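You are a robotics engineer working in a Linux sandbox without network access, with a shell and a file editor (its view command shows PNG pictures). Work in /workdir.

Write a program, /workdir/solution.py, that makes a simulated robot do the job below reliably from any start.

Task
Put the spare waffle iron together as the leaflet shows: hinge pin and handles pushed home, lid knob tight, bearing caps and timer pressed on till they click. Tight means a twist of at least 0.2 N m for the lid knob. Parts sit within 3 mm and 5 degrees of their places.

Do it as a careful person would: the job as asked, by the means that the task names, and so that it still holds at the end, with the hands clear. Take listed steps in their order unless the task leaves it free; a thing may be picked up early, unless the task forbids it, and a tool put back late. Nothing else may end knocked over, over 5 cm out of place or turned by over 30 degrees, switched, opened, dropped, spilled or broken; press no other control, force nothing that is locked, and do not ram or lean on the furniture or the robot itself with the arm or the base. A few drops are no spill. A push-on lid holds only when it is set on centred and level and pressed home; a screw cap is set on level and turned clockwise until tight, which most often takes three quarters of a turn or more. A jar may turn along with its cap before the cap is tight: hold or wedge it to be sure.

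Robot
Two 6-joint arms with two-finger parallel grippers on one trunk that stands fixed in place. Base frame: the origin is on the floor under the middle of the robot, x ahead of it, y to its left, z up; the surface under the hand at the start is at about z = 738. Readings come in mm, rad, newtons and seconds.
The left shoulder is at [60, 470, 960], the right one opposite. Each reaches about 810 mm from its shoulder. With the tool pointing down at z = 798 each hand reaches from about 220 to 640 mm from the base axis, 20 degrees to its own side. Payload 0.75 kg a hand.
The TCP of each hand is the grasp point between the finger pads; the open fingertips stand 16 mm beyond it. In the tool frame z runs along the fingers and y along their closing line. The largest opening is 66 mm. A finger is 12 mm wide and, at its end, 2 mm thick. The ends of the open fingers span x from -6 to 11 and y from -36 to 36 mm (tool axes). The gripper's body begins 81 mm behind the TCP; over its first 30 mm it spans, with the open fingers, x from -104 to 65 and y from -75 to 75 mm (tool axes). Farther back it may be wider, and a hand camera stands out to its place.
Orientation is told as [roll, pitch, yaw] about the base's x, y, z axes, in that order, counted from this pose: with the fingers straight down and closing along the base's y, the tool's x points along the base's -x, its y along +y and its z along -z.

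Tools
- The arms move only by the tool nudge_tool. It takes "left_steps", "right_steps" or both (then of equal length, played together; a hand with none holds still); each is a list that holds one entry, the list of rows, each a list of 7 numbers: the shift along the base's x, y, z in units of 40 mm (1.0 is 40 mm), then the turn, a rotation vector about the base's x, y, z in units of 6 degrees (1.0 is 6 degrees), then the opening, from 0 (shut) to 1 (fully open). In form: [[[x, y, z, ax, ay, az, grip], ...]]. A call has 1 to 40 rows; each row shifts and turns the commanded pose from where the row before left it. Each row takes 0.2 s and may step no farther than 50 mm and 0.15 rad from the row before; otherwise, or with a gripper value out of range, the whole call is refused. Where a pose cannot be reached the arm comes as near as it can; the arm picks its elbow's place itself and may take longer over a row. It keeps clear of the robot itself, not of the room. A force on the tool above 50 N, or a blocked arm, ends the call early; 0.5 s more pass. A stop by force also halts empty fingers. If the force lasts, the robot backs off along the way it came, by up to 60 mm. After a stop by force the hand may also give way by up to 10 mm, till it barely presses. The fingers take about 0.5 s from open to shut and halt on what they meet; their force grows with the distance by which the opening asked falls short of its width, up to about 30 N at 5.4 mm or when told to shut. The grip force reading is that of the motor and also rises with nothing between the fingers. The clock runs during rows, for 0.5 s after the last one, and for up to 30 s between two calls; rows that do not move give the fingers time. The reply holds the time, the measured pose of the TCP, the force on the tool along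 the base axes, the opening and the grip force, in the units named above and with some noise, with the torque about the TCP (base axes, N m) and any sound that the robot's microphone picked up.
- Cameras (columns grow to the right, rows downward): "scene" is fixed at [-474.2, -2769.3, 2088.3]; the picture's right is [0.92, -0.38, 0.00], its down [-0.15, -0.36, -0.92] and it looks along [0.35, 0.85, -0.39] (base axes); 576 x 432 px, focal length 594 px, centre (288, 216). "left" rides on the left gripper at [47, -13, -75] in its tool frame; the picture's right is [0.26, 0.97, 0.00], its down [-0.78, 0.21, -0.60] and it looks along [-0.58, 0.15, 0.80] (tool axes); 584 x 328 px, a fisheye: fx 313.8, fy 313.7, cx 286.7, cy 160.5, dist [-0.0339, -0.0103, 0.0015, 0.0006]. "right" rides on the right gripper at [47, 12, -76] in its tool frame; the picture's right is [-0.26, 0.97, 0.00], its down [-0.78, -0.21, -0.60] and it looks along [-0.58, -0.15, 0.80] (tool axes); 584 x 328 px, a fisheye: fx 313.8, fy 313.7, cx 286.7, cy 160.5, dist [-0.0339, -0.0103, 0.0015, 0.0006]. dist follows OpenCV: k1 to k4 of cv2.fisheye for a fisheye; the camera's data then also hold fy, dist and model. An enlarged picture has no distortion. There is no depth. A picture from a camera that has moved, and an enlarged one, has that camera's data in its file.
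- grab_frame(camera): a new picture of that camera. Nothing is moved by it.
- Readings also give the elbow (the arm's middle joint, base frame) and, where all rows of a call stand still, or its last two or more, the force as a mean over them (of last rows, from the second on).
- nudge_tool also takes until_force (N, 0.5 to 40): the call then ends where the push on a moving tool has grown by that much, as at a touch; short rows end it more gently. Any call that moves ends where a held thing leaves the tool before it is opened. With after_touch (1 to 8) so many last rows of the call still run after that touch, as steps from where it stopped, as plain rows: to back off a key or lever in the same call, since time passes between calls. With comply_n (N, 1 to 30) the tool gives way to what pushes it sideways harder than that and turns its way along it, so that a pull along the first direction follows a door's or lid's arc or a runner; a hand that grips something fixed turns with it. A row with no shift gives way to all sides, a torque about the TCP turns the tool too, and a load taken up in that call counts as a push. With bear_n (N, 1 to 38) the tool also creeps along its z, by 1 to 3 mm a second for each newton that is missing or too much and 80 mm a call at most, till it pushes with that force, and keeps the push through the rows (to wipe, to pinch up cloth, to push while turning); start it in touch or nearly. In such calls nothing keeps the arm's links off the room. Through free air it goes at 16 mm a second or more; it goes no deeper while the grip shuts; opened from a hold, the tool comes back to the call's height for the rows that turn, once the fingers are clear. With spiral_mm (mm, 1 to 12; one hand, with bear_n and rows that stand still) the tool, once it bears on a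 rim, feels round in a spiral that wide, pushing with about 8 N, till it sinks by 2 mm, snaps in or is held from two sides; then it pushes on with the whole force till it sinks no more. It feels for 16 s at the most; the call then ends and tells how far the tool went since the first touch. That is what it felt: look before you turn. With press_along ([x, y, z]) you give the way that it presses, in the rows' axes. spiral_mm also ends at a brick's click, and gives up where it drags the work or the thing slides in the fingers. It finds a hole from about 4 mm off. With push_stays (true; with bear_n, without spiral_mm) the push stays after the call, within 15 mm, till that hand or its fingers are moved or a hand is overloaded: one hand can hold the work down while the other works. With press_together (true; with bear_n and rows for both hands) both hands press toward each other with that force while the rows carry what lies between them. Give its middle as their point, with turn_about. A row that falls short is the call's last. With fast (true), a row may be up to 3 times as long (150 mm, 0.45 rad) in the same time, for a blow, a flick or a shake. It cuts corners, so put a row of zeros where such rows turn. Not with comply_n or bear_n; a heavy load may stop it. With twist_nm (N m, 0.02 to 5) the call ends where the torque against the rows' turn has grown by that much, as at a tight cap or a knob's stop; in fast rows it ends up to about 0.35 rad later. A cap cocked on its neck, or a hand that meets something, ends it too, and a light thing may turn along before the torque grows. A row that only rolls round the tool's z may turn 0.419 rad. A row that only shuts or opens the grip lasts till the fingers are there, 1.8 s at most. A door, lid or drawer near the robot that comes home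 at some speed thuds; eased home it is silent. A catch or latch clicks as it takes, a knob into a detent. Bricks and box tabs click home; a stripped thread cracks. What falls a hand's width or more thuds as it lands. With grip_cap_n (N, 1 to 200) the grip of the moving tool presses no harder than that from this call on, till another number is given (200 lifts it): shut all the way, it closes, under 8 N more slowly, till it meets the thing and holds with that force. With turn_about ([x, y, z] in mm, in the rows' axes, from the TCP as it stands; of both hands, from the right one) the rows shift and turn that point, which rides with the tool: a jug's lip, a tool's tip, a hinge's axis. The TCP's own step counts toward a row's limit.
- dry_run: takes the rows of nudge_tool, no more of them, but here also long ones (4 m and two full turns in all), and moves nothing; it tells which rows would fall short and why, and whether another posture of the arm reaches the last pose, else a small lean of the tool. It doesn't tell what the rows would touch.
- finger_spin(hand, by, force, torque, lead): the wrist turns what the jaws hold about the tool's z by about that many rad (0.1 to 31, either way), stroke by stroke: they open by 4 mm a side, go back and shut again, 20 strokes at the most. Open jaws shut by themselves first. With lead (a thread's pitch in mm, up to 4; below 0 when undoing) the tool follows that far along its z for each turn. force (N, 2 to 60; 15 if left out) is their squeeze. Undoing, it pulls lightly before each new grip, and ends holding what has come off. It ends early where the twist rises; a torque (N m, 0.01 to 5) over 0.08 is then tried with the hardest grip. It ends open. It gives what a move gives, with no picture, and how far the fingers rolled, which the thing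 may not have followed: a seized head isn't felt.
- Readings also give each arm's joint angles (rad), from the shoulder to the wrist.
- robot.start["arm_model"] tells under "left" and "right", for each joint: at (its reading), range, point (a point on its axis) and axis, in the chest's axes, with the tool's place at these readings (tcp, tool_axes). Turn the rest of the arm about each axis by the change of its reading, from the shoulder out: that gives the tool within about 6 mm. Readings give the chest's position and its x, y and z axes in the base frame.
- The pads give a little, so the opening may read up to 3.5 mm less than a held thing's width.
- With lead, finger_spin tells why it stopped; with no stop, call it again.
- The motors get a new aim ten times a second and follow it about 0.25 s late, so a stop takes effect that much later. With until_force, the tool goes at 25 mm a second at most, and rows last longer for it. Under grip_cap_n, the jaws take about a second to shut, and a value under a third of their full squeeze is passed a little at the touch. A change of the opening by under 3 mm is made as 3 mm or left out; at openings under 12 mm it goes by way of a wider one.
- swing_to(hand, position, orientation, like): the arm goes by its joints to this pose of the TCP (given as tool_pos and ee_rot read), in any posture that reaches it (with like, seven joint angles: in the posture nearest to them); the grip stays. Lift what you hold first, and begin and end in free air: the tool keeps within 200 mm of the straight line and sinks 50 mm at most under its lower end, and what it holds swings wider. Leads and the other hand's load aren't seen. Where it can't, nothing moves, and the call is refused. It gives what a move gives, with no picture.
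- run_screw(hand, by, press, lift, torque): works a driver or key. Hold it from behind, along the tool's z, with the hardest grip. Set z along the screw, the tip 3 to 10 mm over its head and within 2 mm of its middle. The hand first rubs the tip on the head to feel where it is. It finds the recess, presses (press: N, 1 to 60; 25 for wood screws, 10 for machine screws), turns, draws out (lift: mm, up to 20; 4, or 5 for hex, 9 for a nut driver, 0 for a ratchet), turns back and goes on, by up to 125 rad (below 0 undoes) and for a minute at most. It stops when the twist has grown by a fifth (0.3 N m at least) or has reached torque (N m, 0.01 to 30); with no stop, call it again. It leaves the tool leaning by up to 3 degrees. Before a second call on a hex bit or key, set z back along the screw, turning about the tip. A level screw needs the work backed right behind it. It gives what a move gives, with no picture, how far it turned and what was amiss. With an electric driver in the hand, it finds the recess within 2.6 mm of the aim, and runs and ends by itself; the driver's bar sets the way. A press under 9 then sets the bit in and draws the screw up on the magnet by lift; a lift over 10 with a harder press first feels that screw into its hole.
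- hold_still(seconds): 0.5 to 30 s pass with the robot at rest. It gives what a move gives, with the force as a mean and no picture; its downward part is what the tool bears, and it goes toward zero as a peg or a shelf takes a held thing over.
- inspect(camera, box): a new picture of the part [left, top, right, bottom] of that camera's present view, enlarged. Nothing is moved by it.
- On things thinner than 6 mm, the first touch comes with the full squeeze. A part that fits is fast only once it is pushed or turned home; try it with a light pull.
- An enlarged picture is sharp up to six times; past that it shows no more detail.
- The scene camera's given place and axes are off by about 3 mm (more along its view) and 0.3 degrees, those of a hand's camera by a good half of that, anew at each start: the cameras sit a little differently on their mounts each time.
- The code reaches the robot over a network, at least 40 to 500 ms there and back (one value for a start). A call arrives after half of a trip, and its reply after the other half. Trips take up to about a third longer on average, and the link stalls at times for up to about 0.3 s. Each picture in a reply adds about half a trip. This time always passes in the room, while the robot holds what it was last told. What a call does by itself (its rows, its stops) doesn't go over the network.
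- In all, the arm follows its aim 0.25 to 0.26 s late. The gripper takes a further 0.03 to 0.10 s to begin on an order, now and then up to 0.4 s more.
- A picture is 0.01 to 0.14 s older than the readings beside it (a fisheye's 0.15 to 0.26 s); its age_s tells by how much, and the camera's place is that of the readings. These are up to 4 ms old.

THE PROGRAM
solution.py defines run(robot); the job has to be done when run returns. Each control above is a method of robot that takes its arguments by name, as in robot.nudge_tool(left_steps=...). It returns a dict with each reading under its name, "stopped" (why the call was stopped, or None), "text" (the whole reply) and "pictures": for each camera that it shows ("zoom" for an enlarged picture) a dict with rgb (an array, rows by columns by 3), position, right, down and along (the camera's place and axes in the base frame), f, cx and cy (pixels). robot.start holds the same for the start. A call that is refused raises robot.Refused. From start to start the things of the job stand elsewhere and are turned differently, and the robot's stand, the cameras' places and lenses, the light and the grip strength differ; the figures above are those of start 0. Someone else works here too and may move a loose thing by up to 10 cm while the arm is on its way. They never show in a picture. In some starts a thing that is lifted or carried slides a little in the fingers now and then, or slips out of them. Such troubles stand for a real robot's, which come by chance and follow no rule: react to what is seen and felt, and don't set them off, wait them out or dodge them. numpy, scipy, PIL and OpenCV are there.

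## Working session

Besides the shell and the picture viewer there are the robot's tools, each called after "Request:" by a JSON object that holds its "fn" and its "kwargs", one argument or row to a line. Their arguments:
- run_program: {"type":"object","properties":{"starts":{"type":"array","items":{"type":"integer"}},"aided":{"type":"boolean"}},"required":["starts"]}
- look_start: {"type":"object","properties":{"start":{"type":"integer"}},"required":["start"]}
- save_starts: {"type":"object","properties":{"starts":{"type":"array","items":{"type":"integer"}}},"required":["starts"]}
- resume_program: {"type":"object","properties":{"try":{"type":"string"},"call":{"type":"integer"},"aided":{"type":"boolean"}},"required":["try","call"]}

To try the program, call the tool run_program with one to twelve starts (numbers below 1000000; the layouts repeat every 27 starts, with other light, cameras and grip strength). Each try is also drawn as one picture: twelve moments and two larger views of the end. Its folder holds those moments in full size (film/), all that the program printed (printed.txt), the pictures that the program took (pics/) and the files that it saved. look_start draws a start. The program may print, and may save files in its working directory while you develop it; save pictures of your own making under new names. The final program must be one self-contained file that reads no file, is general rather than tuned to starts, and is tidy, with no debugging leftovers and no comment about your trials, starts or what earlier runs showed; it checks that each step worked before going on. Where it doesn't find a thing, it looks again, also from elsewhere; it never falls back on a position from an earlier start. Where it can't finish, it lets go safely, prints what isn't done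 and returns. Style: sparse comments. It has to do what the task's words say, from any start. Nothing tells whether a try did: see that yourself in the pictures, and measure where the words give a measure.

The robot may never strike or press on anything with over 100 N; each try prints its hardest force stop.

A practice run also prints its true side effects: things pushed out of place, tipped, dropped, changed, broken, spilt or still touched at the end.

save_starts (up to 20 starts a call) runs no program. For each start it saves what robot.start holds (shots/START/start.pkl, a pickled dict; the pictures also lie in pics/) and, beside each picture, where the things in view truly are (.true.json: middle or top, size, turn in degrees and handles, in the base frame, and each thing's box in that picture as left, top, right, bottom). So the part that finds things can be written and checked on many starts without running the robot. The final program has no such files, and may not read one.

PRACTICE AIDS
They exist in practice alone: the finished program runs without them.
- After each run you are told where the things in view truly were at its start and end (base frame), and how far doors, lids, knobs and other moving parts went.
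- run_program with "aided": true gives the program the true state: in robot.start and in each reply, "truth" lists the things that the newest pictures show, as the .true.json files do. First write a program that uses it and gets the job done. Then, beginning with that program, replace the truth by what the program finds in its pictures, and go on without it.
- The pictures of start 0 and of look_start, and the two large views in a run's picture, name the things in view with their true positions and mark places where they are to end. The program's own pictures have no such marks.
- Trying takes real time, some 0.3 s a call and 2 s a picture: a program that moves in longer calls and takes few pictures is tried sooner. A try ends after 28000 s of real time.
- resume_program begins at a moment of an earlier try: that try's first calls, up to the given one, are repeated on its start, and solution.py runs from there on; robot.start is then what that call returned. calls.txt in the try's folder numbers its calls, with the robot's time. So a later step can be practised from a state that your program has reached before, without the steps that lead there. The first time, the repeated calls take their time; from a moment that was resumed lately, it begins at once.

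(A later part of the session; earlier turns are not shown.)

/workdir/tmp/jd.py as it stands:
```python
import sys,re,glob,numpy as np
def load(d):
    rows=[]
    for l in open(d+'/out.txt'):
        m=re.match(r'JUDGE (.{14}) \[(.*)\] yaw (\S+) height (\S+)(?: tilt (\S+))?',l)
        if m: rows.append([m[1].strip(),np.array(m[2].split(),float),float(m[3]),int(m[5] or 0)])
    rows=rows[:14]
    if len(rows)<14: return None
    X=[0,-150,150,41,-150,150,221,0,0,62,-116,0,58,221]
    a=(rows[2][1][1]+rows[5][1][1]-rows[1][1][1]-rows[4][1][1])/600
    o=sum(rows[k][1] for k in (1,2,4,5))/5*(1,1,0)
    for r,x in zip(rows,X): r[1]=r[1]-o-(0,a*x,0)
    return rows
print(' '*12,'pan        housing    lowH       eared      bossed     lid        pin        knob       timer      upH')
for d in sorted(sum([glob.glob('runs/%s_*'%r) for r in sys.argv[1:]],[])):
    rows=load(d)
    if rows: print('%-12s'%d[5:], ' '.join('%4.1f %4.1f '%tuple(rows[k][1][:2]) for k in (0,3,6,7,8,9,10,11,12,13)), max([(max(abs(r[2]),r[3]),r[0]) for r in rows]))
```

```bash
cd /workdir; cat tmp/kin_all.txt | cut -c1-230 | tail -45; python tmp/jd.py 064; cat runs/064_start79/printed.txt | head; grep -v "^  *c[0-9]" runs/064_start79/out.txt | head -40 | cut -c1-170
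```

```text
   both housi [428. 276.] -121 1.1 (-116, 30, 32, 10.0) (232, 20, 14, 10.3)   both eared [398. 156.] -48 3.0 (-53, 40, 17, 11.3) (0, 30, 6, 10.4)4 15 ok calls 812 pics 225 cpu 87 [ 424.02 -130.  ]
 mv hou   both housi [413. 274.] -123 1.0 (-116, 20, 32, 10.1) (232, 20, 14, 10.2)   both eared [369. 156.] -40 2.8 (-53, 40, 17, 11.0) (0, 30, 6, 10.0)   drag handle 145.0
6 15 ok calls 798 pics 219 cpu 99 [ 395.08 -131.9 ]
 mv lid mv hou   both housi [445. 268.] -133 1.0 (-116, 20, 32, 9.8) (232, 20, 11, 10.6)   both eared [367. 175.] -43 2.9 (-53, 40, 17, 10.7) (0, 30, 6, 10.4)   trouble bossed grid the bossed grid is too far out to be lifted
Trying again: the bossed grid is too far out to be lifted.
8 15 ok calls 797 pics 221 cpu 116 [ 366.41 -130.  ]
 mv hou   both housi [419. 260.] -126 1.0 (-116, 10, 32, 10.2) (232, 20, 8, 10.1)   both eared [350. 238.] -26 3.0 (-41, 40, 17, 11.0) (0, 30, 6, 11.2)10 15 ok calls 781 pics 216 cpu 101 [ 388.2  -124.16]
 mv hou   both housi [394. 279.] -119 1.4 (-116, 20, 32, 9.7) (232, 30, 7, 9.7)   both eared [346. 228.] -26 2.9 (-41, 40, 17, 11.0) (0, 30, 6, 11.0)12 15 ok calls 768 pics 215 cpu 94 [ 384.06 -130.  ]
 mv hou   both housi [425. 281.] -128 1.0 (-116, 10, 32, 10.2) (232, 20, 8, 10.5)   both eared [356. 219.] -35 3.1 (-53, 40, 17, 10.7) (0, 30, 5, 11.0)14 15 ok calls 826 pics 227 cpu 95 [ 353.58 -130.  ]
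 mv hou   both housi [421. 281.] -125 0.9 (-116, 20, 32, 9.9) (232, 20, 12, 10.4)   both eared [373. 174.] -42 2.9 (-53, 40, 17, 10.8) (0, 30, 6, 10.4)   trouble bossed grid the bossed grid is too far out to be lifted
Trying again: the bossed grid is too far out to be lifted.
16 15 ok calls 784 pics 217 cpu 95 [ 378.05 -130.  ]
 mv hou   both housi [441. 251.] -133 1.3 (-116, 10, 32, 10.3) (232, 20, 5, 10.3)   both eared [369. 227.] -33 3.1 (-53, 40, 17, 10.7) (0, 30, 6, 11.2)18 15 ok calls 790 pics 219 cpu 83 [ 358.63 -132.84]
 mv lid mv hou   both housi [454. 278.] -137 1.5 (-116, 10, 32, 10.2) (232, 20, 9, 11.0)   both eared [362. 211.] -37 3.0 (-53, 40, 17, 10.6) (0, 30, 6, 10.9)20 15 ok calls 809 pics 223 cpu 89 [ 349.21 -125.79]
 mv hou   both housi [407. 278.] -122 1.3 (-116, 20, 32, 9.7) (232, 30, 7, 9.8)   both eared [356. 179.] -39 2.9 (-53, 40, 17, 10.7) (0, 30, 4, 10.3)22 15 ok calls 789 pics 219 cpu 82 [ 376.12 -130.  ]
 mv hou   both housi [381. 282.] -115 1.3 (-116, 20, 32, 9.8) (232, 10, 4, 10.5)   both eared [343. 167.] -32 2.5 (-41, 40, 17, 11.1) (0, 20, 7, 10.2)24 15 ok calls 779 pics 217 cpu 85 [ 400.51 -130.  ]
 mv hou   both housi [411. 272.] -121 1.0 (-116, 20, 32, 10.2) (232, 20, 14, 10.1)   both eared [381. 172.] -38 2.8 (-53, 40, 17, 11.1) (0, 30, 6, 10.4)26 15 ok calls 796 pics 222 cpu 88 [ 406.82 -130.  ]
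 mv hou   both housi [383. 281.] -116 0.9 (-116, 20, 32, 10.0) (232, 10, 14, 10.5)   both eared [354. 148.] -33 2.7 (-41, 40, 17, 11.3) (0, 20, 7, 10.0)   drag handle 120.0
1 15 ok calls 815 pics 223 cpu 113 [ 405.12 -136.11]
 mv hou   both housi [404. 275.] -121 1.0 (-116, 20, 32, 10.0) (232, 20, 14, 10.1)   both eared [364. 195.] -38 2.8 (-53, 40, 17, 11.0) (0, 30, 6, 10.7)3 15 ok calls 778 pics 217 cpu 97 [ 399.87 -130.  ]
 mv hou   trouble drip pan the drip pan is too far out to be lifted
Trying again: the drip pan is too far out to be lifted.
   both housi [470. 277.] -123 1.3 (-116, 30, 31, 10.4) (232, 20, 11, 10.7)   both eared [435. 148.] -50 3.4 (-64, 40, 17, 11.3) (0, 30, 7, 10.5)   trouble bossed grid the bossed grid is too far out to be lifted
Trying again: the bossed grid is too far out to be lifted.
5 15 ok calls 816 pics 221 cpu 100 [ 441.3  -132.49]
 mv lid mv hou   both housi [417. 310.] -126 1.4 (-116, 10, 32, 10.2) (232, 20, 11, 10.9)   both eared [361. 207.] -36 2.9 (-53, 40, 17, 10.7) (0, 30, 6, 10.8)7 15 ok calls 805 pics 224 cpu 109 [ 378.42 -130.  ]
 mv lid mv hou mv hou   both housi [418. 302.] -126 1.2 (-116, 10, 32, 10.2) (232, 20, 10, 10.8)   both eared [350. 207.] -33 3.2 (-41, 40, 17, 11.0) (0, 20, 7, 11.0)9 15 ok calls 820 pics 228 cpu 104 [ 358.88 -130.  ]
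 mv lid mv hou mv hou   both housi [423. 273.] -128 1.1 (-116, 10, 32, 10.2) (232, 20, 7, 10.4)   both eared [357. 231.] -35 3.3 (-53, 40, 17, 10.7) (0, 30, 6, 11.2)11 15 ok calls 826 pics 228 cpu 111 [ 353.58 -130.  ]
 mv lid mv hou mv hou   both housi [398. 274.] -123 1.1 (-116, 10, 32, 10.2) (232, 10, 7, 10.6)   both eared [332. 228.] -23 3.2 (-53, 30, 8, 11.1) (0, 30, 6, 10.9)13 15 ok calls 830 pics 229 cpu 97 [ 385.12 -130.  ]
 mv hou   both housi [405. 279.] -123 1.0 (-116, 20, 32, 9.8) (232, 20, 11, 10.2)   both eared [361. 160.] -40 2.8 (-53, 40, 17, 10.8) (0, 30, 6, 10.1)15 15 ok calls 788 pics 220 cpu 103 [ 376.83 -130.  ]
 mv hou   both housi [394. 279.] -120 1.4 (-116, 10, 32, 10.2) (232, 10, 4, 10.6)   both eared [345. 219.] -27 3.0 (-41, 40, 17, 11.0) (0, 30, 4, 10.8)17 15 ok calls 793 pics 222 cpu 91 [ 377.03 -130.  ]
 mv hou   both housi [421. 278.] -117 1.1 (-116, 30, 32, 9.9) (232, 20, 10, 10.3)   both eared [389. 155.] -44 3.1 (-53, 40, 17, 11.3) (0, 30, 6, 10.3)19 15 ok calls 842 pics 230 cpu 107 [ 435.26 -130.  ]
 mv hou   both housi [420. 277.] -127 1.1 (-116, 20, 32, 9.8) (232, 20, 7, 10.4)   both eared [363. 212.] -34 3.1 (-53, 40, 17, 10.7) (0, 30, 4, 10.9)   trouble bossed grid the bossed grid is too far out to be lifted
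Trying again: the bossed grid is too far out to be lifted.
21 15 ok calls 823 pics 226 cpu 89 [ 355.67 -135.39]
 mv hou mv hou   both housi [357. 288.] -113 0.8 (-116, 10, 32, 10.2) (232, 10, 8, 10.4)   both eared [348. 227.] -27 3.0 (-41, 40, 17, 11.0) (0, 30, 5, 11.0)23 15 ok calls 824 pics 228 cpu 89 [ 374.62 -130.  ]
 mv hou   both housi [440. 258.] -130 1.0 (-116, 20, 32, 10.0) (232, 20, 14, 10.3)   both eared [367. 170.] -40 2.8 (-53, 40, 17, 11.0) (0, 30, 6, 10.3)   trouble bossed grid the bossed grid is too far out to be lifted
Trying again: the bossed grid is too far out to be lifted.
25 15 ok calls 768 pics 215 cpu 78 [ 392.74 -130.  ]
4 attempt do_step do_step fit_pan lay_on install fetch take take lift slide_nearer |      put r 658 tilt 40 effort 10.8
8 attempt do_step do_step fit_bossed reach_across take take lift slide_nearer |      put r 646 tilt 40 effort 12.2
16 attempt do_step do_step fit_bossed reach_across take take lift slide_nearer |      put r 624 tilt 40 effort 11.7
5 attempt do_step do_step fit_pan lay_on install fetch relay shift_to take take lift slide_nearer attempt do_step do_step fit_bossed reach_across take take lift slide_nearer |      put r 660 tilt 40 effort 10.7
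21 attempt do_step do_step fit_bossed reach_across take take lift slide_nearer |      put r 561 tilt 30 effort 10.7
25 attempt do_step do_step fit_bossed reach_across take take lift slide_nearer |      put r 624 tilt 40 effort 11.8
             pan        housing    lowH       eared      bossed     lid        pin        knob       timer      upH
064_start61  -0.0  0.6  -1.0 -0.3  -1.0  1.3  -2.0 -1.4  -3.0 -0.4  -1.5 -0.2  -1.0 -1.8  -3.0 -0.4  -1.8 -0.2  -2.0  1.3  (1.0, 'timer')
064_start70  -1.1  1.1   0.0  0.3   0.2  1.4  -0.0  0.2  -1.0  0.2  -0.5  1.3  -0.4 -0.7  -1.0  0.2   0.3  1.1   0.2  2.4  (2, 'hinge pin')
064_start72  -0.0 -0.0  -0.8 -0.6  -0.2  0.1  -1.0 -0.1  -2.0 -0.2  -1.2 -0.7  -0.3 -0.2  -2.0 -0.2  -0.6 -0.1  -1.2  0.0  (1, 'hinge pin')
064_start74  -0.9  0.8  -0.5  0.6  -0.6 -0.4  -0.9  0.8  -2.1  1.7  -0.8  0.5  -1.1 -0.5  -2.1  1.7  -0.1  1.0  -0.6 -0.4  (2, 'hinge pin')
064_start76  -1.0 -0.0  -0.0  0.7   0.1 -1.1   0.0  0.0  -0.0  1.0  -0.5  0.1   0.2  1.0  -0.0  1.0   0.3  0.0   0.1 -1.1  (1, 'hinge pin')
064_start77   0.9 -0.4  -0.9 -0.6  -1.0 -1.8  -1.2 -1.2  -2.1 -0.1  -1.2  0.2  -1.4 -1.0  -2.1 -0.1  -1.5 -0.3  -0.9 -0.8  (90, 'hinge pin')
064_start78   1.1 -1.1   0.5  0.7   1.3 -1.3   0.3  1.0   0.2 -0.0   0.1  0.4   0.3  1.0   0.2 -0.0  -0.1  1.0   0.3 -1.2  (2, 'hinge pin')
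064_start80  -0.0  1.0  -1.0 -0.3   0.1 -1.1  -1.0 -0.0  -2.0  1.0  -1.5  0.1  -0.8  1.0  -2.0  1.0  -0.7 -0.0  -1.0 -0.2  (1, 'timer')
064_start81   1.1 -0.5  -1.7  0.1  -0.9  0.7  -0.9 -0.3  -0.9 -0.3  -2.1  0.2  -1.4  0.2  -0.9 -0.3  -1.3  0.5  -1.9  0.8  (2, 'hinge pin')
064_start82  -0.1 -0.8  -1.1  1.3  -1.1  0.9  -2.3  1.0  -2.4  2.0  -1.4  0.5  -1.5  0.0  -2.4  2.0  -0.8  1.1  -1.1  0.9  (2, 'hinge pin')
064_start83   0.0 -0.3  -1.0 -0.6  -0.9 -0.5  -2.0 -0.3  -2.0 -0.3  -1.5 -0.2  -0.8 -0.3  -2.0 -0.3  -0.7 -0.3  -0.9 -1.5  (1, 'hinge pin')
    v6 r fingers       ok  m0.87 n177 s 2.0 d(1.3 -1.7 -0.4 | 0.1 0.0 -0.1) 
    v8 r fingers       ok  m0.89 n162 s 0.6 d(0.0 -0.0 0.0 | 0.1 0.0 -0.1) 
      try v10 frame         r0.84 GOOD m0.79 n164 s 1.6 tint 0.44 sh[1.   0.88 0.85 0.9 ] f[0.82 0.77 0.78 0.8 ] at [ 637. -208.]  true frame 28 mm 1 deg
      try v10 frame         r0.83 GOOD m0.78 n164 s 1.7 tint 0.44 sh[1.   0.88 0.85 0.9 ] f[0.82 0.78 0.78 0.8 ] at [ 637. -208.]  true frame 28 mm 1 deg
    v10 r frame         ok  m0.79 n164 s 1.6 d(0.0 -7.5 14.1 | 2.7 1.7 0.2) err [-4.06 10.89 -3.98] 1.3
    v12 r frame         ok  m0.80 n164 s 2.1 d(1.3 1.3 0.5 | 0.4 0.3 -0.4) err [-7.62  9.09 -3.61] 0.8
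    v14 r frame         ok  m0.79 n162 s 2.6 d(0.7 1.0 1.3 | 0.5 0.1 0.1) err [-9.09  7.5  -3.81] 0.8
    v16 r frame         ok  m0.78 n139 s 1.4 d(-0.1 0.3 0.8 | -0.0 0.1 0.1) err [-9.36  6.67 -3.05] 0.9
    v19 l fingers       ok  m0.84 n177 s 0.4 d(0.0 0.2 -1.1 | 0.0 -0.0 -0.0) 
    v21 l fingers       ok  m0.86 n162 s 0.3 d(0.1 -0.0 -0.2 | 0.0 0.0 -0.0) 
      try v23 frame         r0.92 GOOD m0.80 n138 s 0.0 tint 0.62 sh[0.63 0.98 0.94 0.86] f[0.84 0.79 0.79 0.8 ] at [ 629. -228.]  true frame 10 mm 1 deg
      try v23 frame         r0.91 GOOD m0.79 n138 s 0.0 tint 0.62 sh[0.63 0.98 0.94 0.86] f[0.84 0.79 0.79 0.8 ] at [ 629. -228.]  true frame 10 mm 1 deg
    v23 l frame         ok  m0.79 n138 s 0.9 d(4.4 19.5 2.6 | 0.6 -0.0 0.1) err [-3.71 -3.46 -3.14] -0.1
    v25 l frame         ok  m0.80 n134 s 0.3 d(0.7 -1.0 -1.0 | -0.1 0.2 -0.1) err [-2.69 -5.21 -3.29] -0.3
    v27 l frame         ok  m0.77 n131 s 1.8 d(1.0 2.6 -0.9 | 0.2 -0.1 0.2) err [-2.31 -5.16 -3.46] -0.4
    v29 l frame         ok  m0.78 n134 s 3.2 d(0.4 0.3 -2.7 | -0.1 0.2 0.1) err [-2.02 -5.75 -3.2 ] -0.5
=== look right [ 400. -560.  742.] turn 0 c30 cpu 5 ['eared grid', 'bossed grid', 'lid', 'housing', 'drip pan', 'bearing block', 'handle', 'hinge pin', 'timer', 'bearing 
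    v32 r frame         ok  m0.80 n 93 s 2.1 d(2.7 0.6 -1.1 | -0.1 -0.2 0.0) err [-1.7  -6.27 -2.97] -0.4
      try v32 drip pan      r0.42 no   m0.56 n164 s 4.0 tint 1.00 sh[0.82 0.58 1.   0.5 ] f[0.67 0.86 0.27 0.83] at [ 259. -760.]  true lid 227 mm 1 deg
      try v32 lid           r0.35 no   m0.33 n116 s 2.7 tint 1.00 sh[0.17 0.72 1.   0.69] f[0.   0.18 0.56 0.59] at [ 493. -784.]  true handle 65 mm 92 deg
      try v32 housing       r0.33 no   m0.34 n169 s 1.3 tint 1.00 sh[0.83 0.35 0.76 0.89] f[0.39 0.46 0.2  0.5 ] at [ 281. -414.]  true hinge pin 108 mm -51 deg
      try v32 lid           r0.30 no   m0.41 n171 s16.3 tint 1.00 sh[1.   1.   0.56 0.57] f[0.4  0.46 0.36 0.4 ] at [ 369. -571.]  true lid 11 mm -1 deg
      try v32 lid           r0.31 no   m0.29 n117 s 0.8 tint 1.00 sh[0.21 0.72 1.   0.69] f[0.   0.13 0.54 0.56] at [ 489. -775.]  true handle 57 mm 89 deg
      try v33 hinge pin     r0.77 GOOD m0.67 n210 s 2.1 tint 0.94 sh[1. 1. 1. 1.] f[0.87 0.61 0.49 0.78] at [ 324. -320.]  true hinge pin 6 mm -1 deg
    v33 r hinge pin     ok  m0.67 n210 s 2.1 d(-0.4 -3.2 0.4 | -0.1 -0.2 0.8) err [-4.99 -3.39 -2.98] -1.2
      try v34 lid knob      r0.81 GOOD m0.74 n146 s 3.0 tint 0.99 sh[1. 1. 1. 1.] f[0.64 0.82 0.72 0.71] at [ 361. -224.]  true lid knob 5 mm -1 deg
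    v34 r lid knob      ok  m0.74 n146 s 3.0 d(3.3 2.9 0.3 | -0.0 -0.1 -5.3) err [-3.29 -3.51 -2.96] 0.0
      try v35 handle        r0.80 GOOD m0.74 n257 s 4.0 tint 0.58 sh[1. 1. 1. 1.] f[0.78 0.89 0.54 0.69] at [ 498. -725.]  true handle 10 mm 180 deg
    v35 r handle        ok  m0.74 n257 s 4.0 d(-2.0 -2.1 1.4 | -0.1 0.1 -2.1) err [-7.87 -6.06 -2.96] -179.9
      end v35 k-1 px 16 shown 0.38 sense -1.49
      try v36 bearing cap   r0.39 no   m0.44 n118 s 7.7 tint 0.57 sh[0.61 0.69 0.96 0.7 ] f[0.52 0.54 0.32 0.45] at [ 369. -172.]  true bearing cap 21 mm -85 deg
      try v37 bearing cap   r0.93 GOOD m0.81 n265 s 1.3 tint 0.93 sh[1. 1. 1. 1.] f[0.78 0.74 0.87 0.81] at [ 301. -219.]  true bearing cap 5 mm -1 deg
    v37 r bearing cap   ok  m0.81 n265 s 1.3 d(-1.2 -2.7 0.1 | -0.2 0.2 1.9) err [-4.07 -2.79 -3.15] -0.6
=== look right [ 690. -620.  742.] turn 0 c38 cpu 14 ['eared grid', 'bossed grid', 'lid', 'housing', 'drip pan', 'bearing block', 'handle', 'timer', 'bearing cap']
    v40 r frame         ok  m0.81 n168 s 7.9 d(2.0 -3.5 -1.2 | -0.0 0.0 0.2) err [-3.89 -6.86 -2.36] -0.5
    v40 r handle        ok  m0.78 n 64 s 1.8 d(0.0 -3.8 -0.2 | 0.1 -0.1 -0.7) err [-8.12 -6.23 -2.6 ] -0.4
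      try v40 drip pan      r0.45 no   m0.62 n198 s 1.1 tint 1.00 sh[1.   0.72 1.   0.62] f[0.76 0.67 0.44 0.41] at [ 681. -699.]  true drip pan 11 mm 1 deg
      try v40 drip pan      r0.45 no   m0.62 n198 s 1.3 tint 1.00 sh[1.   0.72 1.   0.62] f[0.76 0.67 0.44 0.4 ] at [ 681. -699.]  true drip pan 11 mm 1 deg
      try v40 lid           r0.34 no   m0.32 n130 s 0.9 tint 1.00 sh[0.27 0.67 1.   0.69] f[0.12 0.05 0.59 0.54] at [ 462. -778.]  true handle 73 mm 1 deg
      try v40 housing       r0.31 no   m0.30 n129 s 1.2 tint 1.00 sh[0.03 0.48 0.98 0.45] f[0.17 0.03 0.47 0.55] at [ 454. -781.]  true handle 80 mm 3 deg
```

```bash
cd /workdir; grep "=== look" runs/064_start79/out.txt | cut -c1-150 | awk 'NR<14 || NR%8==0'; tail -12 runs/064_start79/out.txt | cut -c1-200; echo; grep "try .* lid  .*true lid [0-9]\{1,2\} mm" runs/064_start79/out.txt | cut -c7-160 | head -30
```

```text
=== look right [ 400. -560.  742.] turn 0 c30 cpu 5 ['eared grid', 'bossed grid', 'lid', 'housing', 'drip pan', 'bearing block', 'handle', 'hinge pin'
=== look right [ 690. -620.  742.] turn 0 c38 cpu 14 ['eared grid', 'bossed grid', 'lid', 'housing', 'drip pan', 'bearing block', 'handle', 'timer', '
=== look right [ 640. -360.  742.] turn 0 c40 cpu 21 ['eared grid', 'bossed grid', 'lid', 'housing', 'drip pan', 'bearing block', 'handle', 'timer', '
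=== look right [ 590. -150.  743.] turn 0 c42 cpu 29 ['eared grid', 'bossed grid', 'lid', 'housing', 'drip pan', 'bearing block', 'handle', 'timer', '
=== look right [ 380. -260.  743.] turn 0 c47 cpu 37 ['bossed grid', 'lid', 'housing', 'drip pan', 'bearing block', 'handle', 'timer', 'bearing cap']
=== look right [380. -80. 742.] turn 0 c52 cpu 44 ['bossed grid', 'lid', 'housing', 'drip pan', 'bearing block', 'timer']
=== look right [ 681. -702.  759.] turn 0 c56 cpu 49 ['bossed grid', 'lid', 'housing', 'drip pan', 'bearing block', 'timer']
=== look right [ 266. -176.  765.] turn 0 c58 cpu 53 ['bossed grid', 'lid', 'housing', 'drip pan', 'bearing block', 'timer']
=== look left [400. 260. 742.] turn 0 c65 cpu 57 ['bossed grid', 'lid', 'housing', 'drip pan', 'bearing block', 'timer']
=== look left [680. 380. 742.] turn 0 c68 cpu 62 ['bossed grid', 'lid', 'drip pan', 'timer']
=== look left [630. 140. 742.] turn 0 c70 cpu 65 ['lid', 'drip pan', 'timer']
=== look left [560. -80. 743.] turn 0 c72 cpu 67 ['lid', 'drip pan', 'timer']
=== look left [380. -20. 743.] turn 0 c75 cpu 71 ['lid', 'drip pan', 'timer']
=== look right [ 640. -360.  744.] turn 1 c94 cpu 96 ['lid', 'timer']
=== look left [680. 380. 744.] turn 1 c163 cpu 180 ['lid', 'timer']
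=== look right [ 590. -150.  744.] turn 2 c241 cpu 271 ['lid', 'timer']
=== look left [560. -80. 744.] turn 2 c317 cpu 349 ['lid', 'timer']
=== look right [ 259. -168.  767.] turn 3 c388 cpu 434 ['lid', 'timer']
=== look left [245. 131. 766.] turn 3 c477 cpu 520 ['lid', 'timer']
=== look right [ 380. -260.  743.] turn 0 c505 cpu 588 ['bossed grid', 'lid', 'housing', 'bearing block', 'timer']
=== look left [630. 140. 743.] turn 0 c536 cpu 632 ['lid', 'drip pan', 'timer']
=== look right [380. -80. 743.] turn 1 c581 cpu 693 ['lid', 'timer']
=== look right [ 400. -560.  743.] turn 2 c655 cpu 766 ['lid', 'drip pan', 'timer']
=== look left [680. 380. 743.] turn 2 c723 cpu 832 ['lid', 'timer']
=== look right [ 640. -360.  743.] turn 3 c815 cpu 906 ['lid', 'timer']
=== look left [380. -20. 743.] turn 3 c845 cpu 933 ['lid']
      try v847 lid           r0.36 no   m0.39 n129 s 1.6 tint 1.00 sh[0.98 1.   1.   1.  ] f[0.38 0.3  0.42 0.45] at [ 267. -207.]  true bearing cap 39 mm -71 deg
Traceback (most recent call last):
  File "solution.py", line 3837, in full_run
    action(); say('FINISHED')
    ~~~~~~^^
  File "solution.py", line 3657, in work
    self.survey()
    ~~~~~~~~~~~^^
  File "solution.py", line 1991, in survey
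    raise Missing("not found: " + ", ".join(kind.name for kind in self.missing()))
<run_path>.Missing: not found: lid
FAILED

try v32 lid           r0.30 no   m0.41 n171 s16.3 tint 1.00 sh[1.   1.   0.56 0.57] f[0.4  0.46 0.36 0.4 ] at [ 369. -571.]  true lid 11 mm -1 deg
try v81 lid           r0.31 no   m0.36 n182 s 3.4 tint 1.00 sh[1.   1.   0.39 0.41] f[0.3  0.41 0.44 0.41] at [ 372. -572.]  true lid 8 mm -0 deg
try v110 lid           r0.42 no   m0.43 n143 s 0.2 tint 1.00 sh[1.   0.56 0.52 0.61] f[0.43 0.39 0.55 0.47] at [ 372. -572.]  true lid 8 mm 0 deg
try v110 lid           r0.42 no   m0.43 n143 s 0.1 tint 1.00 sh[1.   0.56 0.52 0.61] f[0.43 0.39 0.55 0.47] at [ 372. -572.]  true lid 8 mm 0 deg
try v216 lid           r0.35 no   m0.41 n205 s 5.8 tint 1.00 sh[1.   0.88 0.1  0.31] f[0.36 0.5  0.54 0.39] at [ 372. -572.]  true lid 9 mm 0 deg
try v236 lid           r0.35 no   m0.34 n203 s 5.8 tint 1.00 sh[0.94 0.87 0.33 0.4 ] f[0.38 0.2  0.67 0.58] at [ 366. -572.]  true lid 14 mm -171 deg
try v250 lid           r0.57 no   m0.59 n166 s 3.3 tint 1.00 sh[0.52 0.69 0.4  0.31] f[0.48 0.72 0.73 0.48] at [ 372. -572.]  true lid 8 mm 0 deg
try v250 lid           r0.50 no   m0.51 n163 s 3.8 tint 1.00 sh[0.2  0.88 0.34 0.08] f[0.6  0.53 0.62 0.  ] at [ 371. -572.]  true lid 9 mm -40 deg
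try v272 lid           r0.36 no   m0.37 n149 s 2.2 tint 1.00 sh[0.47 1.   1.   0.74] f[0.43 0.28 0.47 0.48] at [ 358. -568.]  true lid 21 mm -2 deg
try v272 lid           r0.36 no   m0.37 n149 s 2.2 tint 1.00 sh[0.47 1.   1.   0.74] f[0.43 0.28 0.47 0.48] at [ 358. -568.]  true lid 21 mm -2 deg
try v281 lid           r0.43 no   m0.41 n133 s 0.2 tint 1.00 sh[1.   0.87 0.23 0.52] f[0.42 0.37 0.55 0.55] at [ 372. -573.]  true lid 9 mm -0 deg
try v336 lid           r0.31 no   m0.38 n230 s 6.5 tint 1.00 sh[0.39 0.76 1.   0.72] f[0.43 0.37 0.38 0.37] at [ 370. -571.]  true lid 9 mm -4 deg
try v390 lid           r0.41 no   m0.42 n133 s 1.0 tint 1.00 sh[1.   0.9  0.52 0.51] f[0.39 0.38 0.6  0.47] at [ 372. -572.]  true lid 8 mm -3 deg
try v390 lid           r0.41 no   m0.42 n133 s 1.0 tint 1.00 sh[1.   0.9  0.52 0.51] f[0.39 0.38 0.6  0.47] at [ 372. -572.]  true lid 8 mm -3 deg
try v480 lid           r0.37 no   m0.41 n150 s 1.0 tint 1.00 sh[0.93 0.92 0.93 0.87] f[0.35 0.39 0.52 0.39] at [ 371. -571.]  true lid 9 mm -3 deg
try v480 lid           r0.34 no   m0.37 n153 s 6.6 tint 1.00 sh[0.96 0.88 0.92 0.89] f[0.29 0.34 0.57 0.47] at [ 364. -565.]  true lid 15 mm 3 deg
try v546 lid           r0.37 no   m0.41 n173 s 2.6 tint 1.00 sh[1.   1.   0.46 0.48] f[0.41 0.44 0.41 0.41] at [ 371. -572.]  true lid 9 mm 0 deg
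try v657 lid           r0.32 no   m0.40 n220 s 5.5 tint 1.00 sh[1.   0.95 0.2  0.34] f[0.37 0.47 0.26 0.35] at [ 371. -573.]  true lid 9 mm 0 deg
try v796 lid           r0.34 no   m0.43 n237 s 6.3 tint 1.00 sh[0.3  0.93 0.98 0.68] f[0.63 0.46 0.32 0.33] at [ 371. -572.]  true lid 9 mm -5 deg
```

```bash
cd /workdir; cat src/i_survey.py | sed -n 1,300p
```

```text
# ---------------------------------------------------------------- looking over the table

LARGE = (FRAME, EARED, BOSSED, LID, HOUSING, PAN)
SMALL = (BLOCK, HANDLE, PIN, TIMER, CAP, KNOB)
PAIRS = (BLOCK, HANDLE, CAP)
LOOKS = {"right": ((400, -560), (690, -620), (640, -360), (590, -150), (380, -260), (380, -80)),
         "left": ((400, 260), (680, 380), (630, 140), (560, -80), (380, -20))}
MIDDLES = ((600, -150), (660, -230), (560, -60), (700, -80), (500, -260), (450, -100), (600, 80), (600, -400))
FACES = {FRAME: 20, HOUSING: 26, EARED: 25, BOSSED: 16, LID: 35}
STENCILS = {}
HOLLOW = np.array([(-36.5, y, z) for y in range(-5, 6, 2) for z in range(7, 14)])
RIM = np.array([(-36.8, y, z) for y in pm(10.3) for z in range(3, 18, 2)]
               + [(-36.8, y, z) for y in range(-9, 10, 2) for z in pm(8.2, 10)])
BLANK = {PAN: np.array([(x, y, 2.5) for x in range(-70, 71, 7) for y in range(-60, 61, 7)]),
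         BOSSED: np.array([r * u + 15.5 * EZ for u in around(8) for r in range(45, 78, 6)])}


def clutter(fit, kind):
    """What counts against a plain part, whose few edges fit much else: edges where its face should be blank."""
    if kind not in BLANK:
        return 0.0
    P = apply(fit.C, BLANK[kind])
    shown = fit.view.inside(fit.view.cam.pixels(P))
    for shape, C in [(fit.shape, fit.C), *fit.others]:
        shown &= ~shape.hides(apply(inv(C), P), inv(C)[:3, 3])
    u, v = fit.view.cam.pixels(P)[shown].round().astype(int).T
    return max(0.05, (fit.view.edge_maps(2)[:, v, u].max(0) > 0.5).sum() / (shown.sum() + 1))


def telltale(kind, X):
    """The edges that tell a part from one that is much like it, or from itself turned round."""
    x, y, z = X.T
    return {EARED: abs(y) > 88, HOUSING: (z > 28) | (x > 182), PAN: z > 17, LID: abs(x) > 97,
            KNOB: (z > 16) | (z < 1)}.get(kind, z > 16)


def by_pieces(fit, kind):
    """For each third of a part and for its telltale: the share that is in view, and how much of that fits."""
    eye = inv(fit.C)[:3, 3]
    X, seen, _ = fit.shape.facing(eye)
    seen[seen] = ~fit.shape.hides(X[seen], eye)
    along = X[:, np.ptp(X[:, :2], axis=0).argmax()]
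    third = np.digitize(along, np.percentile(along[seen], (33, 67)))
    pieces = np.array([third == 0, third == 1, third == 2, telltale(kind, X)])
    t = fit.trace(9999)
    if len(t.uv) < 12:
        return np.zeros((2, 4))
    t.search(4)
    trust = t.pull(fit.C, max(1.0, 0.25 * fit.view.cam.f[0] / np.linalg.norm(eye)))[1]
    shown = pieces[:, t.index].sum(1)
    return shown / (pieces[:, seen].sum(1) + 1e-9), pieces[:, t.index] @ trust / (shown + 1e-9)


class Trial:
    """A kind of part tried at a place in a view."""

    def __init__(self, kind, local, fit, bar):
        self.kind, self.local, self.fit, self.rank, self.good = kind, local, fit, 0.0, False
        if fit.shown > (60 if kind in LARGE else 10) and fit.strain < 30:
            shares, fits = by_pieces(fit, kind)
            worth = fit.worth() - max(0.0, 0.5 - tint(fit.view, kind, fit.C)) - clutter(fit, kind)
            self.rank = worth + 0.4 * (fits[3] - 0.5) * (shares[3] > 0.2) - 0.07 * (kind in BLANK)
            self.good = worth > bar and fits.min() > 0.35 and shares.min() > (0.4 if kind in LARGE else 0.7)


class Finder(Rig):
    def __init__(self, robot):
        super().__init__(robot)
        self.probe = Part(self.belief, KNOB, self.table, np.eye(4), np.zeros((6, 6)))
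        self.turn, self.level, self.leads, self.handled = 0, 0, [], []

    def of_kind(self, kind):
        return [p for p in self.parts if p.kind is kind]

    def missing(self):
        return [k for k in LARGE + SMALL if len(self.of_kind(k)) < 1 + (k in PAIRS)]

    def sought(self):
        return [kind for kind in self.missing() if not self.level or kind in self.dropped]

    def levels(self):
        """The heights at which parts are sought: on the table first; what has fallen may lie on something else."""
        faces = {round((self.over_table(p)[2, 3] + FACES[p.kind]) / 18) * 18 for p in self.parts if p.kind in FACES}
        return [0] + sorted(faces) * any(p.kind in self.dropped for p in self.lost)

    def over_table(self, part):
        return inv(self.table.pose()) @ part.pose()

    def exposed(self, part):
        """The points of a part on which nothing can lie at the present level."""
        P = apply(part.pose(), part.kind.coarse)
        return P[P[:, 2] > self.table.pose()[2, 3] + self.level + 35] if self.level and part.kind in LARGE else P

    def heights_at(self, T):
        """The heights over the table of all that is at some place."""
        P = np.vstack([apply(self.over_table(p), p.kind.coarse) for p in self.parts])
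        return np.r_[0, P[np.linalg.norm(P[:, :2] - T[:2, 3], axis=1) < 20, 2]]

    def landing(self, part):
        return level_with(part.pose(), shifted(self.table.pose(), self.heights_at(part.pose()).max() * EZ))

    def unexplained(self, view, claimed=()):
        """The pixels that show no known thing."""
        back, other = inv(view.arm.eye.pose()), self.other(view.arm)
        covered = np.zeros(view.free.shape, np.uint8)
        clouds = [(self.exposed(p), 7) for p in self.parts] + [(P, 7) for P in claimed] + [
            (self.leaflet, 11), (apply(other.pose(), hand_points(66)), 15), (other.limbs(), 45)]
        for P, radius in clouds:
            P = apply(back, P)
            P = P[P[:, 2] > 20]
            sizes = radius * view.cam.f[0] / np.linalg.norm(P, axis=1)
            for uv, size in zip(view.cam.pixels(P).round().astype(int).tolist(), sizes.round().astype(int).tolist()):
                cv2.circle(covered, uv, size, 1, -1)
        return covered == 0

    def candidates(self, view, kind, free):
        if kind not in STENCILS:
            STENCILS[kind] = [(rest, Stencil(kind, rest)) for rest in [UPRIGHT] + toppled(kind)]
        eye, plane, found = inv(self.table.pose()) @ view.arm.eye.pose(), pose(self.level * EZ), []
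        low = np.maximum(eye[:2, 3] - 430, (260 if kind in LARGE else 200, -860))
        high = np.minimum(eye[:2, 3] + 430, (880, 620))
        if self.level:
            low, high = pm(110 + 30 * self.turn, next(p.centre()[:2] for p in self.lost if p.kind is kind))
        for rest, stencil in STENCILS[kind][:None if self.turn or kind in self.handled else 1]:
            sweep = Sweep(view, inv(eye) @ plane, stencil, low, high, free)
            places = sweep.places(kind.turns if abs(rest[2, 2]) > 0.5 else 1, 2 if kind in LARGE else 3)
            found += [(score, [plane @ T @ rest for T in poses]) for score, poses in places
                      if not self.level or np.abs(self.heights_at(poses[0]) - self.level).min() < 15]
        return [(score, poses) for score, poses in found if np.linalg.norm((poses[0] - eye)[:3, 3]) < 600]

    def anywhere(self, kind, local):
        """How little is known of a part's pose at first; one that was dropped may lean on something."""
        leans = self.level > 0 or kind in LARGE and kind in self.dropped
        return lying(local, 60, 30) + seen_from(pose(R=local[:3, :3].T), spread(0, 0, 8, 5, 5, 0)) * leans

    def trial(self, view, kind, local, leeway):
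        probe = self.probe
        probe.kind, probe.shape = kind, kind.shape
        probe.put(self.table, local, self.anywhere(kind, local))
        wide = self.expect(view, probe)
        sight, up = unit(kind.shape.middle - inv(wide.C0)[:3, 3]), local[2, :3]
        pinned = np.zeros((6, 6))
        pinned[:3, :3] = (np.eye(3) - np.outer(sight, sight)) / leeway ** 2
        pinned[3:, 3:] = np.outer(up, up) * (kind.shape.size / leeway) ** 2
        S = np.linalg.inv(np.linalg.inv(wide.S) + pinned)
        wide.C = Fit(view, kind.shape, wide.C0, (S + S.T) / 2, wide.others).best(self.belief.dice).C
        return Trial(kind, local, wide.refine(), 0.67 - 0.02 * self.turn if self.level else 0.58 - 0.04 * self.turn)

    def adopt(self, trial):
        kind, local, fit, view = trial.kind, trial.local, trial.fit, trial.fit.view
        part = next((p for p in self.lost if p.kind is kind), None)
        if part is None:
            part = Part(self.belief, kind, self.table, local, self.anywhere(kind, local))
        else:
            self.lost.remove(part)
            part.put(self.table, local, self.anywhere(kind, local))
        self.belief.take(view.arm.eye, part, fit)
        part.trust, part.sense = 1, 0.0
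        self.parts.append(part)
        self.record(view, part, fit, True)
        self.check_ends(view, part)

    def crowded(self, kind, local):
        P = apply(self.table.pose() @ local, kind.coarse)
        return any((nearest(cKDTree(self.exposed(p)[:, :2]), P[:, :2], 6) < 6).mean() > 0.2
                   for p in self.parts if p.parent is self.table)

    def find_large(self, view):
        """The best fit goes first; one that is too little in view is not taken, but keeps others off its place."""
        free, claimed = self.unexplained(view), []
        hints = [(kind, view.arm.eye.pose(), self.table.pose() @ T) for kind in self.sought() if kind in LARGE
                 for score, poses in self.candidates(view, kind, free) if score > 0.2 for T in poses]
        while hints:
            trials = [self.trial(view, kind, self.sighted_anew(view, eye, T), 5.0) for kind, eye, T in hints]
            self.noted(view, trials)
            best = max(trials, key=lambda t: t.rank)
            if best.good:
                self.adopt(best)
            elif best.rank > 0.55:
                claimed.append(apply(view.arm.eye.pose() @ best.fit.C, best.kind.coarse))
                self.follow_up(best)
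            hints = [h for h, t in zip(hints, trials) if t.rank > 0.35 and t.kind in self.missing()
                     and t is not best and (gap(t.local, best.local)[0] > 100 or best.rank < 0.55 and not best.good)]
        return claimed

    def sighted_anew(self, view, eye, T):
        """The place on the table that a view shows where it showed T, when its camera was thought to be at eye."""
        now = inv(self.table.pose()) @ view.arm.eye.pose()
        T = now @ inv(eye) @ T
        return flat(*(now + (T - now) * (now[2, 3] - self.level) / (now - T)[2, 3])[:2, 3], self.level, yaw_of(T))

    def find_small(self, view, claimed):
        """Each place that may show a small part is enlarged, and all kinds that come into question are tried on it."""
        free, arm = self.unexplained(view, claimed), view.arm
        hints = [(score, kind, T) for kind in self.sought() if kind in SMALL
                 for score, poses in self.candidates(view, kind, free) if score > 0.45 for T in poses]
        for _, _, at in sorted(hints, key=lambda h: -h[0]):
            here = [h for h in hints if gap(h[2], at)[0] < 25]
            hints = [h for h in hints if gap(h[2], at)[0] >= 25]
            here = [(kind, T) for _, kind, T in here if kind in self.missing() and not self.crowded(kind, T)]
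            if here:
                close = self.picture(arm, apply(self.table.pose() @ at, (0, 0, 15)), 130)
                trials = [self.trial(close, kind, T, 3.0) for kind, T in here]
                self.noted(close, trials)
                best = max(trials, key=lambda t: t.rank)
                if best.good:
                    self.adopt(best)
                else:
                    self.follow_up(best)

    def follow_up(self, trial):
        if trial.rank > 0.68 - 0.06 * self.turn:
            self.leads.append((trial.kind, trial.fit.view.arm.eye.pose() @ trial.fit.C))

    def noted(self, view, trials):
        pass

    def check_ends(self, view, part):
        """A handle is open, and so dark, at one end only; True if it turns out to lie the other way round."""
        if part.kind is not HANDLE:
            return False
        now = self.expect(view, part)
        fits = [max((Fit(view, part.shape, now.C @ flat(x, 0, 0, yaw), spread(2, 0.5, 0.5, 0.3, 0.3, 1), now.others)
                     .best(self.belief.dice) for x in (0, -7.3)), key=Fit.worth) for yaw in (np.pi, 0)]
        for k, fit in zip(BOTH, fits):
            part.sense += 1.5 * k * fit.match
            sight = inv(fit.C)[:3, 3] - HOLLOW.mean(0)
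            pixels = -unit(sight)[0] * 12 * view.cam.f[0] / np.linalg.norm(sight)
            P = apply(fit.C, np.vstack([HOLLOW, RIM]))
            hidden = any(shape.hides(apply(inv(C), P), inv(C)[:3, 3]).any() for shape, C in now.others)
            if pixels > 9 and view.inside(view.cam.pixels(P)).all() and not hidden:
                u, v = view.cam.pixels(P).round().astype(int).T
                hollow, rim = np.split(view.rgb[v, u].max(1) + 4.0, [len(HOLLOW)])
                part.sense += k * (0.7 - min(1.0, np.percentile(hollow, 25) / np.median(rim))) * min(pixels / 25, 1.5)
                self.noted_end(view, part, k, pixels, np.percentile(hollow, 25) / np.median(rim))
        if part.sense < 0:
            part.sense = -part.sense
            turned = flat((inv(now.C) @ fits[0].C)[0, 3], 0, 0, np.pi)
            part.put(part.parent, part.local @ turned, spread(1.5, 1.5, 0.5, 0.5, 0.5, 1.5))
            return True
        return False

    def noted_end(self, *a):
        pass

    def measure_all(self, view, but=None, within=420):
        """Checks the parts near the camera; one that is missed in plain view too often counts as lost."""
        eye = view.arm.eye.pose()[:3, 3]
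        near = [p for p in self.parts if p is not but and np.linalg.norm(p.centre() - eye) < within]
        for part in sorted(near, key=lambda p: (p.trust < 2, -p.shape.size)):
            if part.trust < 2 and not self.in_plain_view(view, part):
                continue
            seen = self.measure(view, part, 0.41 if part.trust > 1 else 0.51 - 0.03 * self.turn)
            part.trust = min(3, part.trust + (seen is True) - (seen is False and self.in_plain_view(view, part)))
            if part.trust <= 0 and part.parent is self.table and not part.fitted:
                self.lose(part)

    def scan(self, arm):
        view = self.picture(arm)
        self.measure_all(view, within=640)
        for self.level in self.levels():
            self.find_small(view, self.find_large(view))
        self.level = 0

    def find_mouth(self, arm, part):
        """Looks at a handle from one of its ends."""
        sideways = lambda T: -abs(unit((T @ arm.eye.local)[:3, 3] - part.centre()) @ part.pose()[:3, 0])
        poses = [T for far in (230, 300, 380) for T in self.viewpoints(arm, part.centre(), far, (45, 35, 55))]
        if self.go_to_any(arm, sorted(poses, key=lambda T: sideways(T) + 0.1 * self.belief.dice.rand())):
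            self.measure_all(self.picture(arm))
            close = self.picture(arm, part.centre(), 110)
            if part in self.parts and self.measure(close, part) and self.check_ends(close, part):
                self.measure(close, part)

    def in_plain_view(self, view, part):
        fit = self.expect(view, part)
        return by_pieces(fit, part.kind)[0].mean() > 0.7 and np.linalg.norm(fit.C[:3, 3]) < 540

    def look_at(self, arm, at, distance):
        at = at + self.belief.dice.randn(3) * (20, 20, 0) * self.turn
        steepness = np.roll((70, 60, 50, 40), -self.turn)
        if self.go_to_any(arm, self.viewpoints(arm, at, distance, steepness, (290, 120))):
            self.scan(arm)

    def spot_frame(self, view):
        known, self.parts = self.parts, []
        trials = [self.trial(view, FRAME, T @ flat(0, 0, 0, np.pi * (T[0, 1] < 0)), 5.0)
                  for _, poses in self.candidates(view, FRAME, view.free) for T in poses]
        self.parts = known
        self.noted(view, trials)
        best = max(trials, key=lambda t: t.rank, default=None)
        if best is None or not best.good:
            return False
        if self.parts:
            fit = self.expect(view, self.parts[0])
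            fit.C = best.fit.C
            self.belief.take(view.arm.eye, self.parts[0], fit.refine())
            self.record(view, self.parts[0], fit, True)
```

```bash
cd /workdir; sed -n 300,380p src/i_survey.py; ls runs/064_start79 | head; ls runs/064_start79/pics | head -20; cat vv.py | head -30
```

```text
            self.record(view, self.parts[0], fit, True)
            return fit.strain < 25
        self.adopt(best)
        return True

    def view_frame(self, arm, wrists):
        """Measures the frame with the wrist turned in some ways; returns how often that worked."""
        frame, seen = self.parts[0], 0
        for wrist in wrists:
            self.leaflet = apply(frame.pose(), crust(corners(pm(260), (135, 345), (0, 275)), 12.0))
            rated = [(np.abs(arm.joints(T)[3::2] - wrist).sum() + max(0, far - 480) / 60, T)
                     for far in (400, 480, 560, 640)
                     for T in self.viewpoints(arm, frame.centre(), far, (60, 70, 50, 40))]
            if self.go_to_any(arm, [T for _, T in sorted(rated, key=lambda r: r[0])]):
                seen += bool(self.measure(self.picture(arm), frame, 0.5))
        return seen

    def get_bearings(self, arm):
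        """A hand's camera points some degrees off at first; views of the frame from several sides tell how far."""
        before, parts = self.belief.snapshot(), list(self.parts)
        for k, spot in enumerate(MIDDLES):
            self.turn = k // 3
            at = (parts[0].centre() + (*np.subtract(spot, MIDDLES[0]) / 3, 0) if parts
                  else apply(self.table.pose(), (*spot, 0)))
            steepness = np.roll((70, 60, 50, 40), -self.turn)
            poses = [T for far in (450, 540) for T in self.viewpoints(arm, at, far, steepness, (290, 120))]
            if self.go_to_any(arm, poses):
                if self.spot_frame(self.picture(arm)) and self.view_frame(arm, ((0.5, 1), (-0.5, -1), (0, 0))) > 1:
                    self.parts[0].trust = 3
                    return
            self.belief.restore(before)
            self.parts = list(parts)
        raise Trouble("the frame is not found")

    def look_round(self):
        """Looks over the table till each part has been seen twice, in each round from other places."""
        self.handled = [p.kind for p in self.lost]
        arms = self.arms if self.lost and self.lost[0].centre()[1] > 0 else self.arms[::-1]
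        for self.turn in range(4):
            for arm in arms:
                mine = lambda T: outreach(arm.hand, T) < outreach(self.other(arm).hand, T)
                self.leads += [(p.kind, self.landing(p)) for p in self.lost
                               if mine(p.pose()) and (not self.turn or p.kind in self.dropped)]
                looks = list(LOOKS[arm.hand])
                for _ in range(16):
                    self.leads = [(k, T) for k, T in self.leads if k in self.missing()]
                    lead = next((k for k, (_, T) in enumerate(self.leads) if mine(T)), None)
                    if lead is not None and (self.lost or not looks):
                        kind, T = self.leads.pop(lead)
                        self.look_at(arm, apply(T, kind.shape.middle), 300 + kind.shape.size)
                        self.leads = [(k, B) for k, B in self.leads if gap(T, B)[0] > 60]
                    elif looks and self.missing():
                        self.look_at(arm, apply(self.table.pose(), (*looks.pop(0), 0)), 450 - 35 * self.turn)
                for part in list(self.parts):
                    if part in self.parts and part.trust < 2 and mine(part.pose()):
                        self.look_at(arm, part.centre(), 260 + part.shape.size)
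                for part in self.of_kind(HANDLE):
                    if part.sense < 0.33 and mine(part.pose()) and not part.fitted:
                        self.find_mouth(arm, part)
                self.rest(arm)
        self.turn = 0

    def survey(self):
        """Finds all parts; one that stays missing may have been taken for another, so those are sought anew too."""
        self.look_round()
        sizes = {kind in LARGE for kind in self.missing()}
        if sizes:
            for part in list(self.parts):
                if part.parent is self.table and part.kind is not FRAME and (part.kind in LARGE) in sizes:
                    self.lose(part)
            self.look_round()
        if self.missing():
            raise Missing("not found: " + ", ".join(kind.name for kind in self.missing()))

    def find_anew(self, part):
        """Forgets how a part lies, as it may have been mistaken for itself turned over or round."""
        self.lose(part)
        self.survey()
calls.txt
film
film.png
moves.pkl
out.txt
pics
printed.txt
solution.py
v0006.jpg
v0008.jpg
000_left.json
000_left.png
000_right.json
000_right.png
000_scene.json
000_scene.png
008_zoom.json
008_zoom.png
010_zoom.json
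010_zoom.png
013_right.json
013_right.png
016_right.json
016_right.png
019_right.json
019_right.png
021_right.json
021_right.png
025_zoom.json
025_zoom.png
import sys,glob,cv2,numpy as np
d=sys.argv[1]; fs=sorted(glob.glob(f'runs/{d}/v*.jpg')); cols=int(sys.argv[2]); k=float(sys.argv[3])
if len(sys.argv)>4:
    sel=[]
    for a in sys.argv[4:]:
        lo,hi=(a.split('-')+[a])[:2]; sel+=[f for f in fs if int(lo)<=int(f[-8:-4])<=int(hi)]
    fs=sel
ims=[cv2.imread(f) for f in fs]; ims=[cv2.resize(i,None,fx=k,fy=k,interpolation=cv2.INTER_AREA if k<1 else cv2.INTER_CUBIC) for i in ims]
rows=[]
for i in range(0,len(ims),cols):
    r=ims[i:i+cols]; h=max(x.shape[0] for x in r); w=max(x.shape[1] for x in ims)
    M=np.zeros((h,w*cols,3),np.uint8)
    for j,x in enumerate(r): M[:x.shape[0],j*w:j*w+x.shape[1]]=x
    rows.append(M)
cv2.imwrite('tmp/a.png',np.vstack(rows)); print(len(ims))
```

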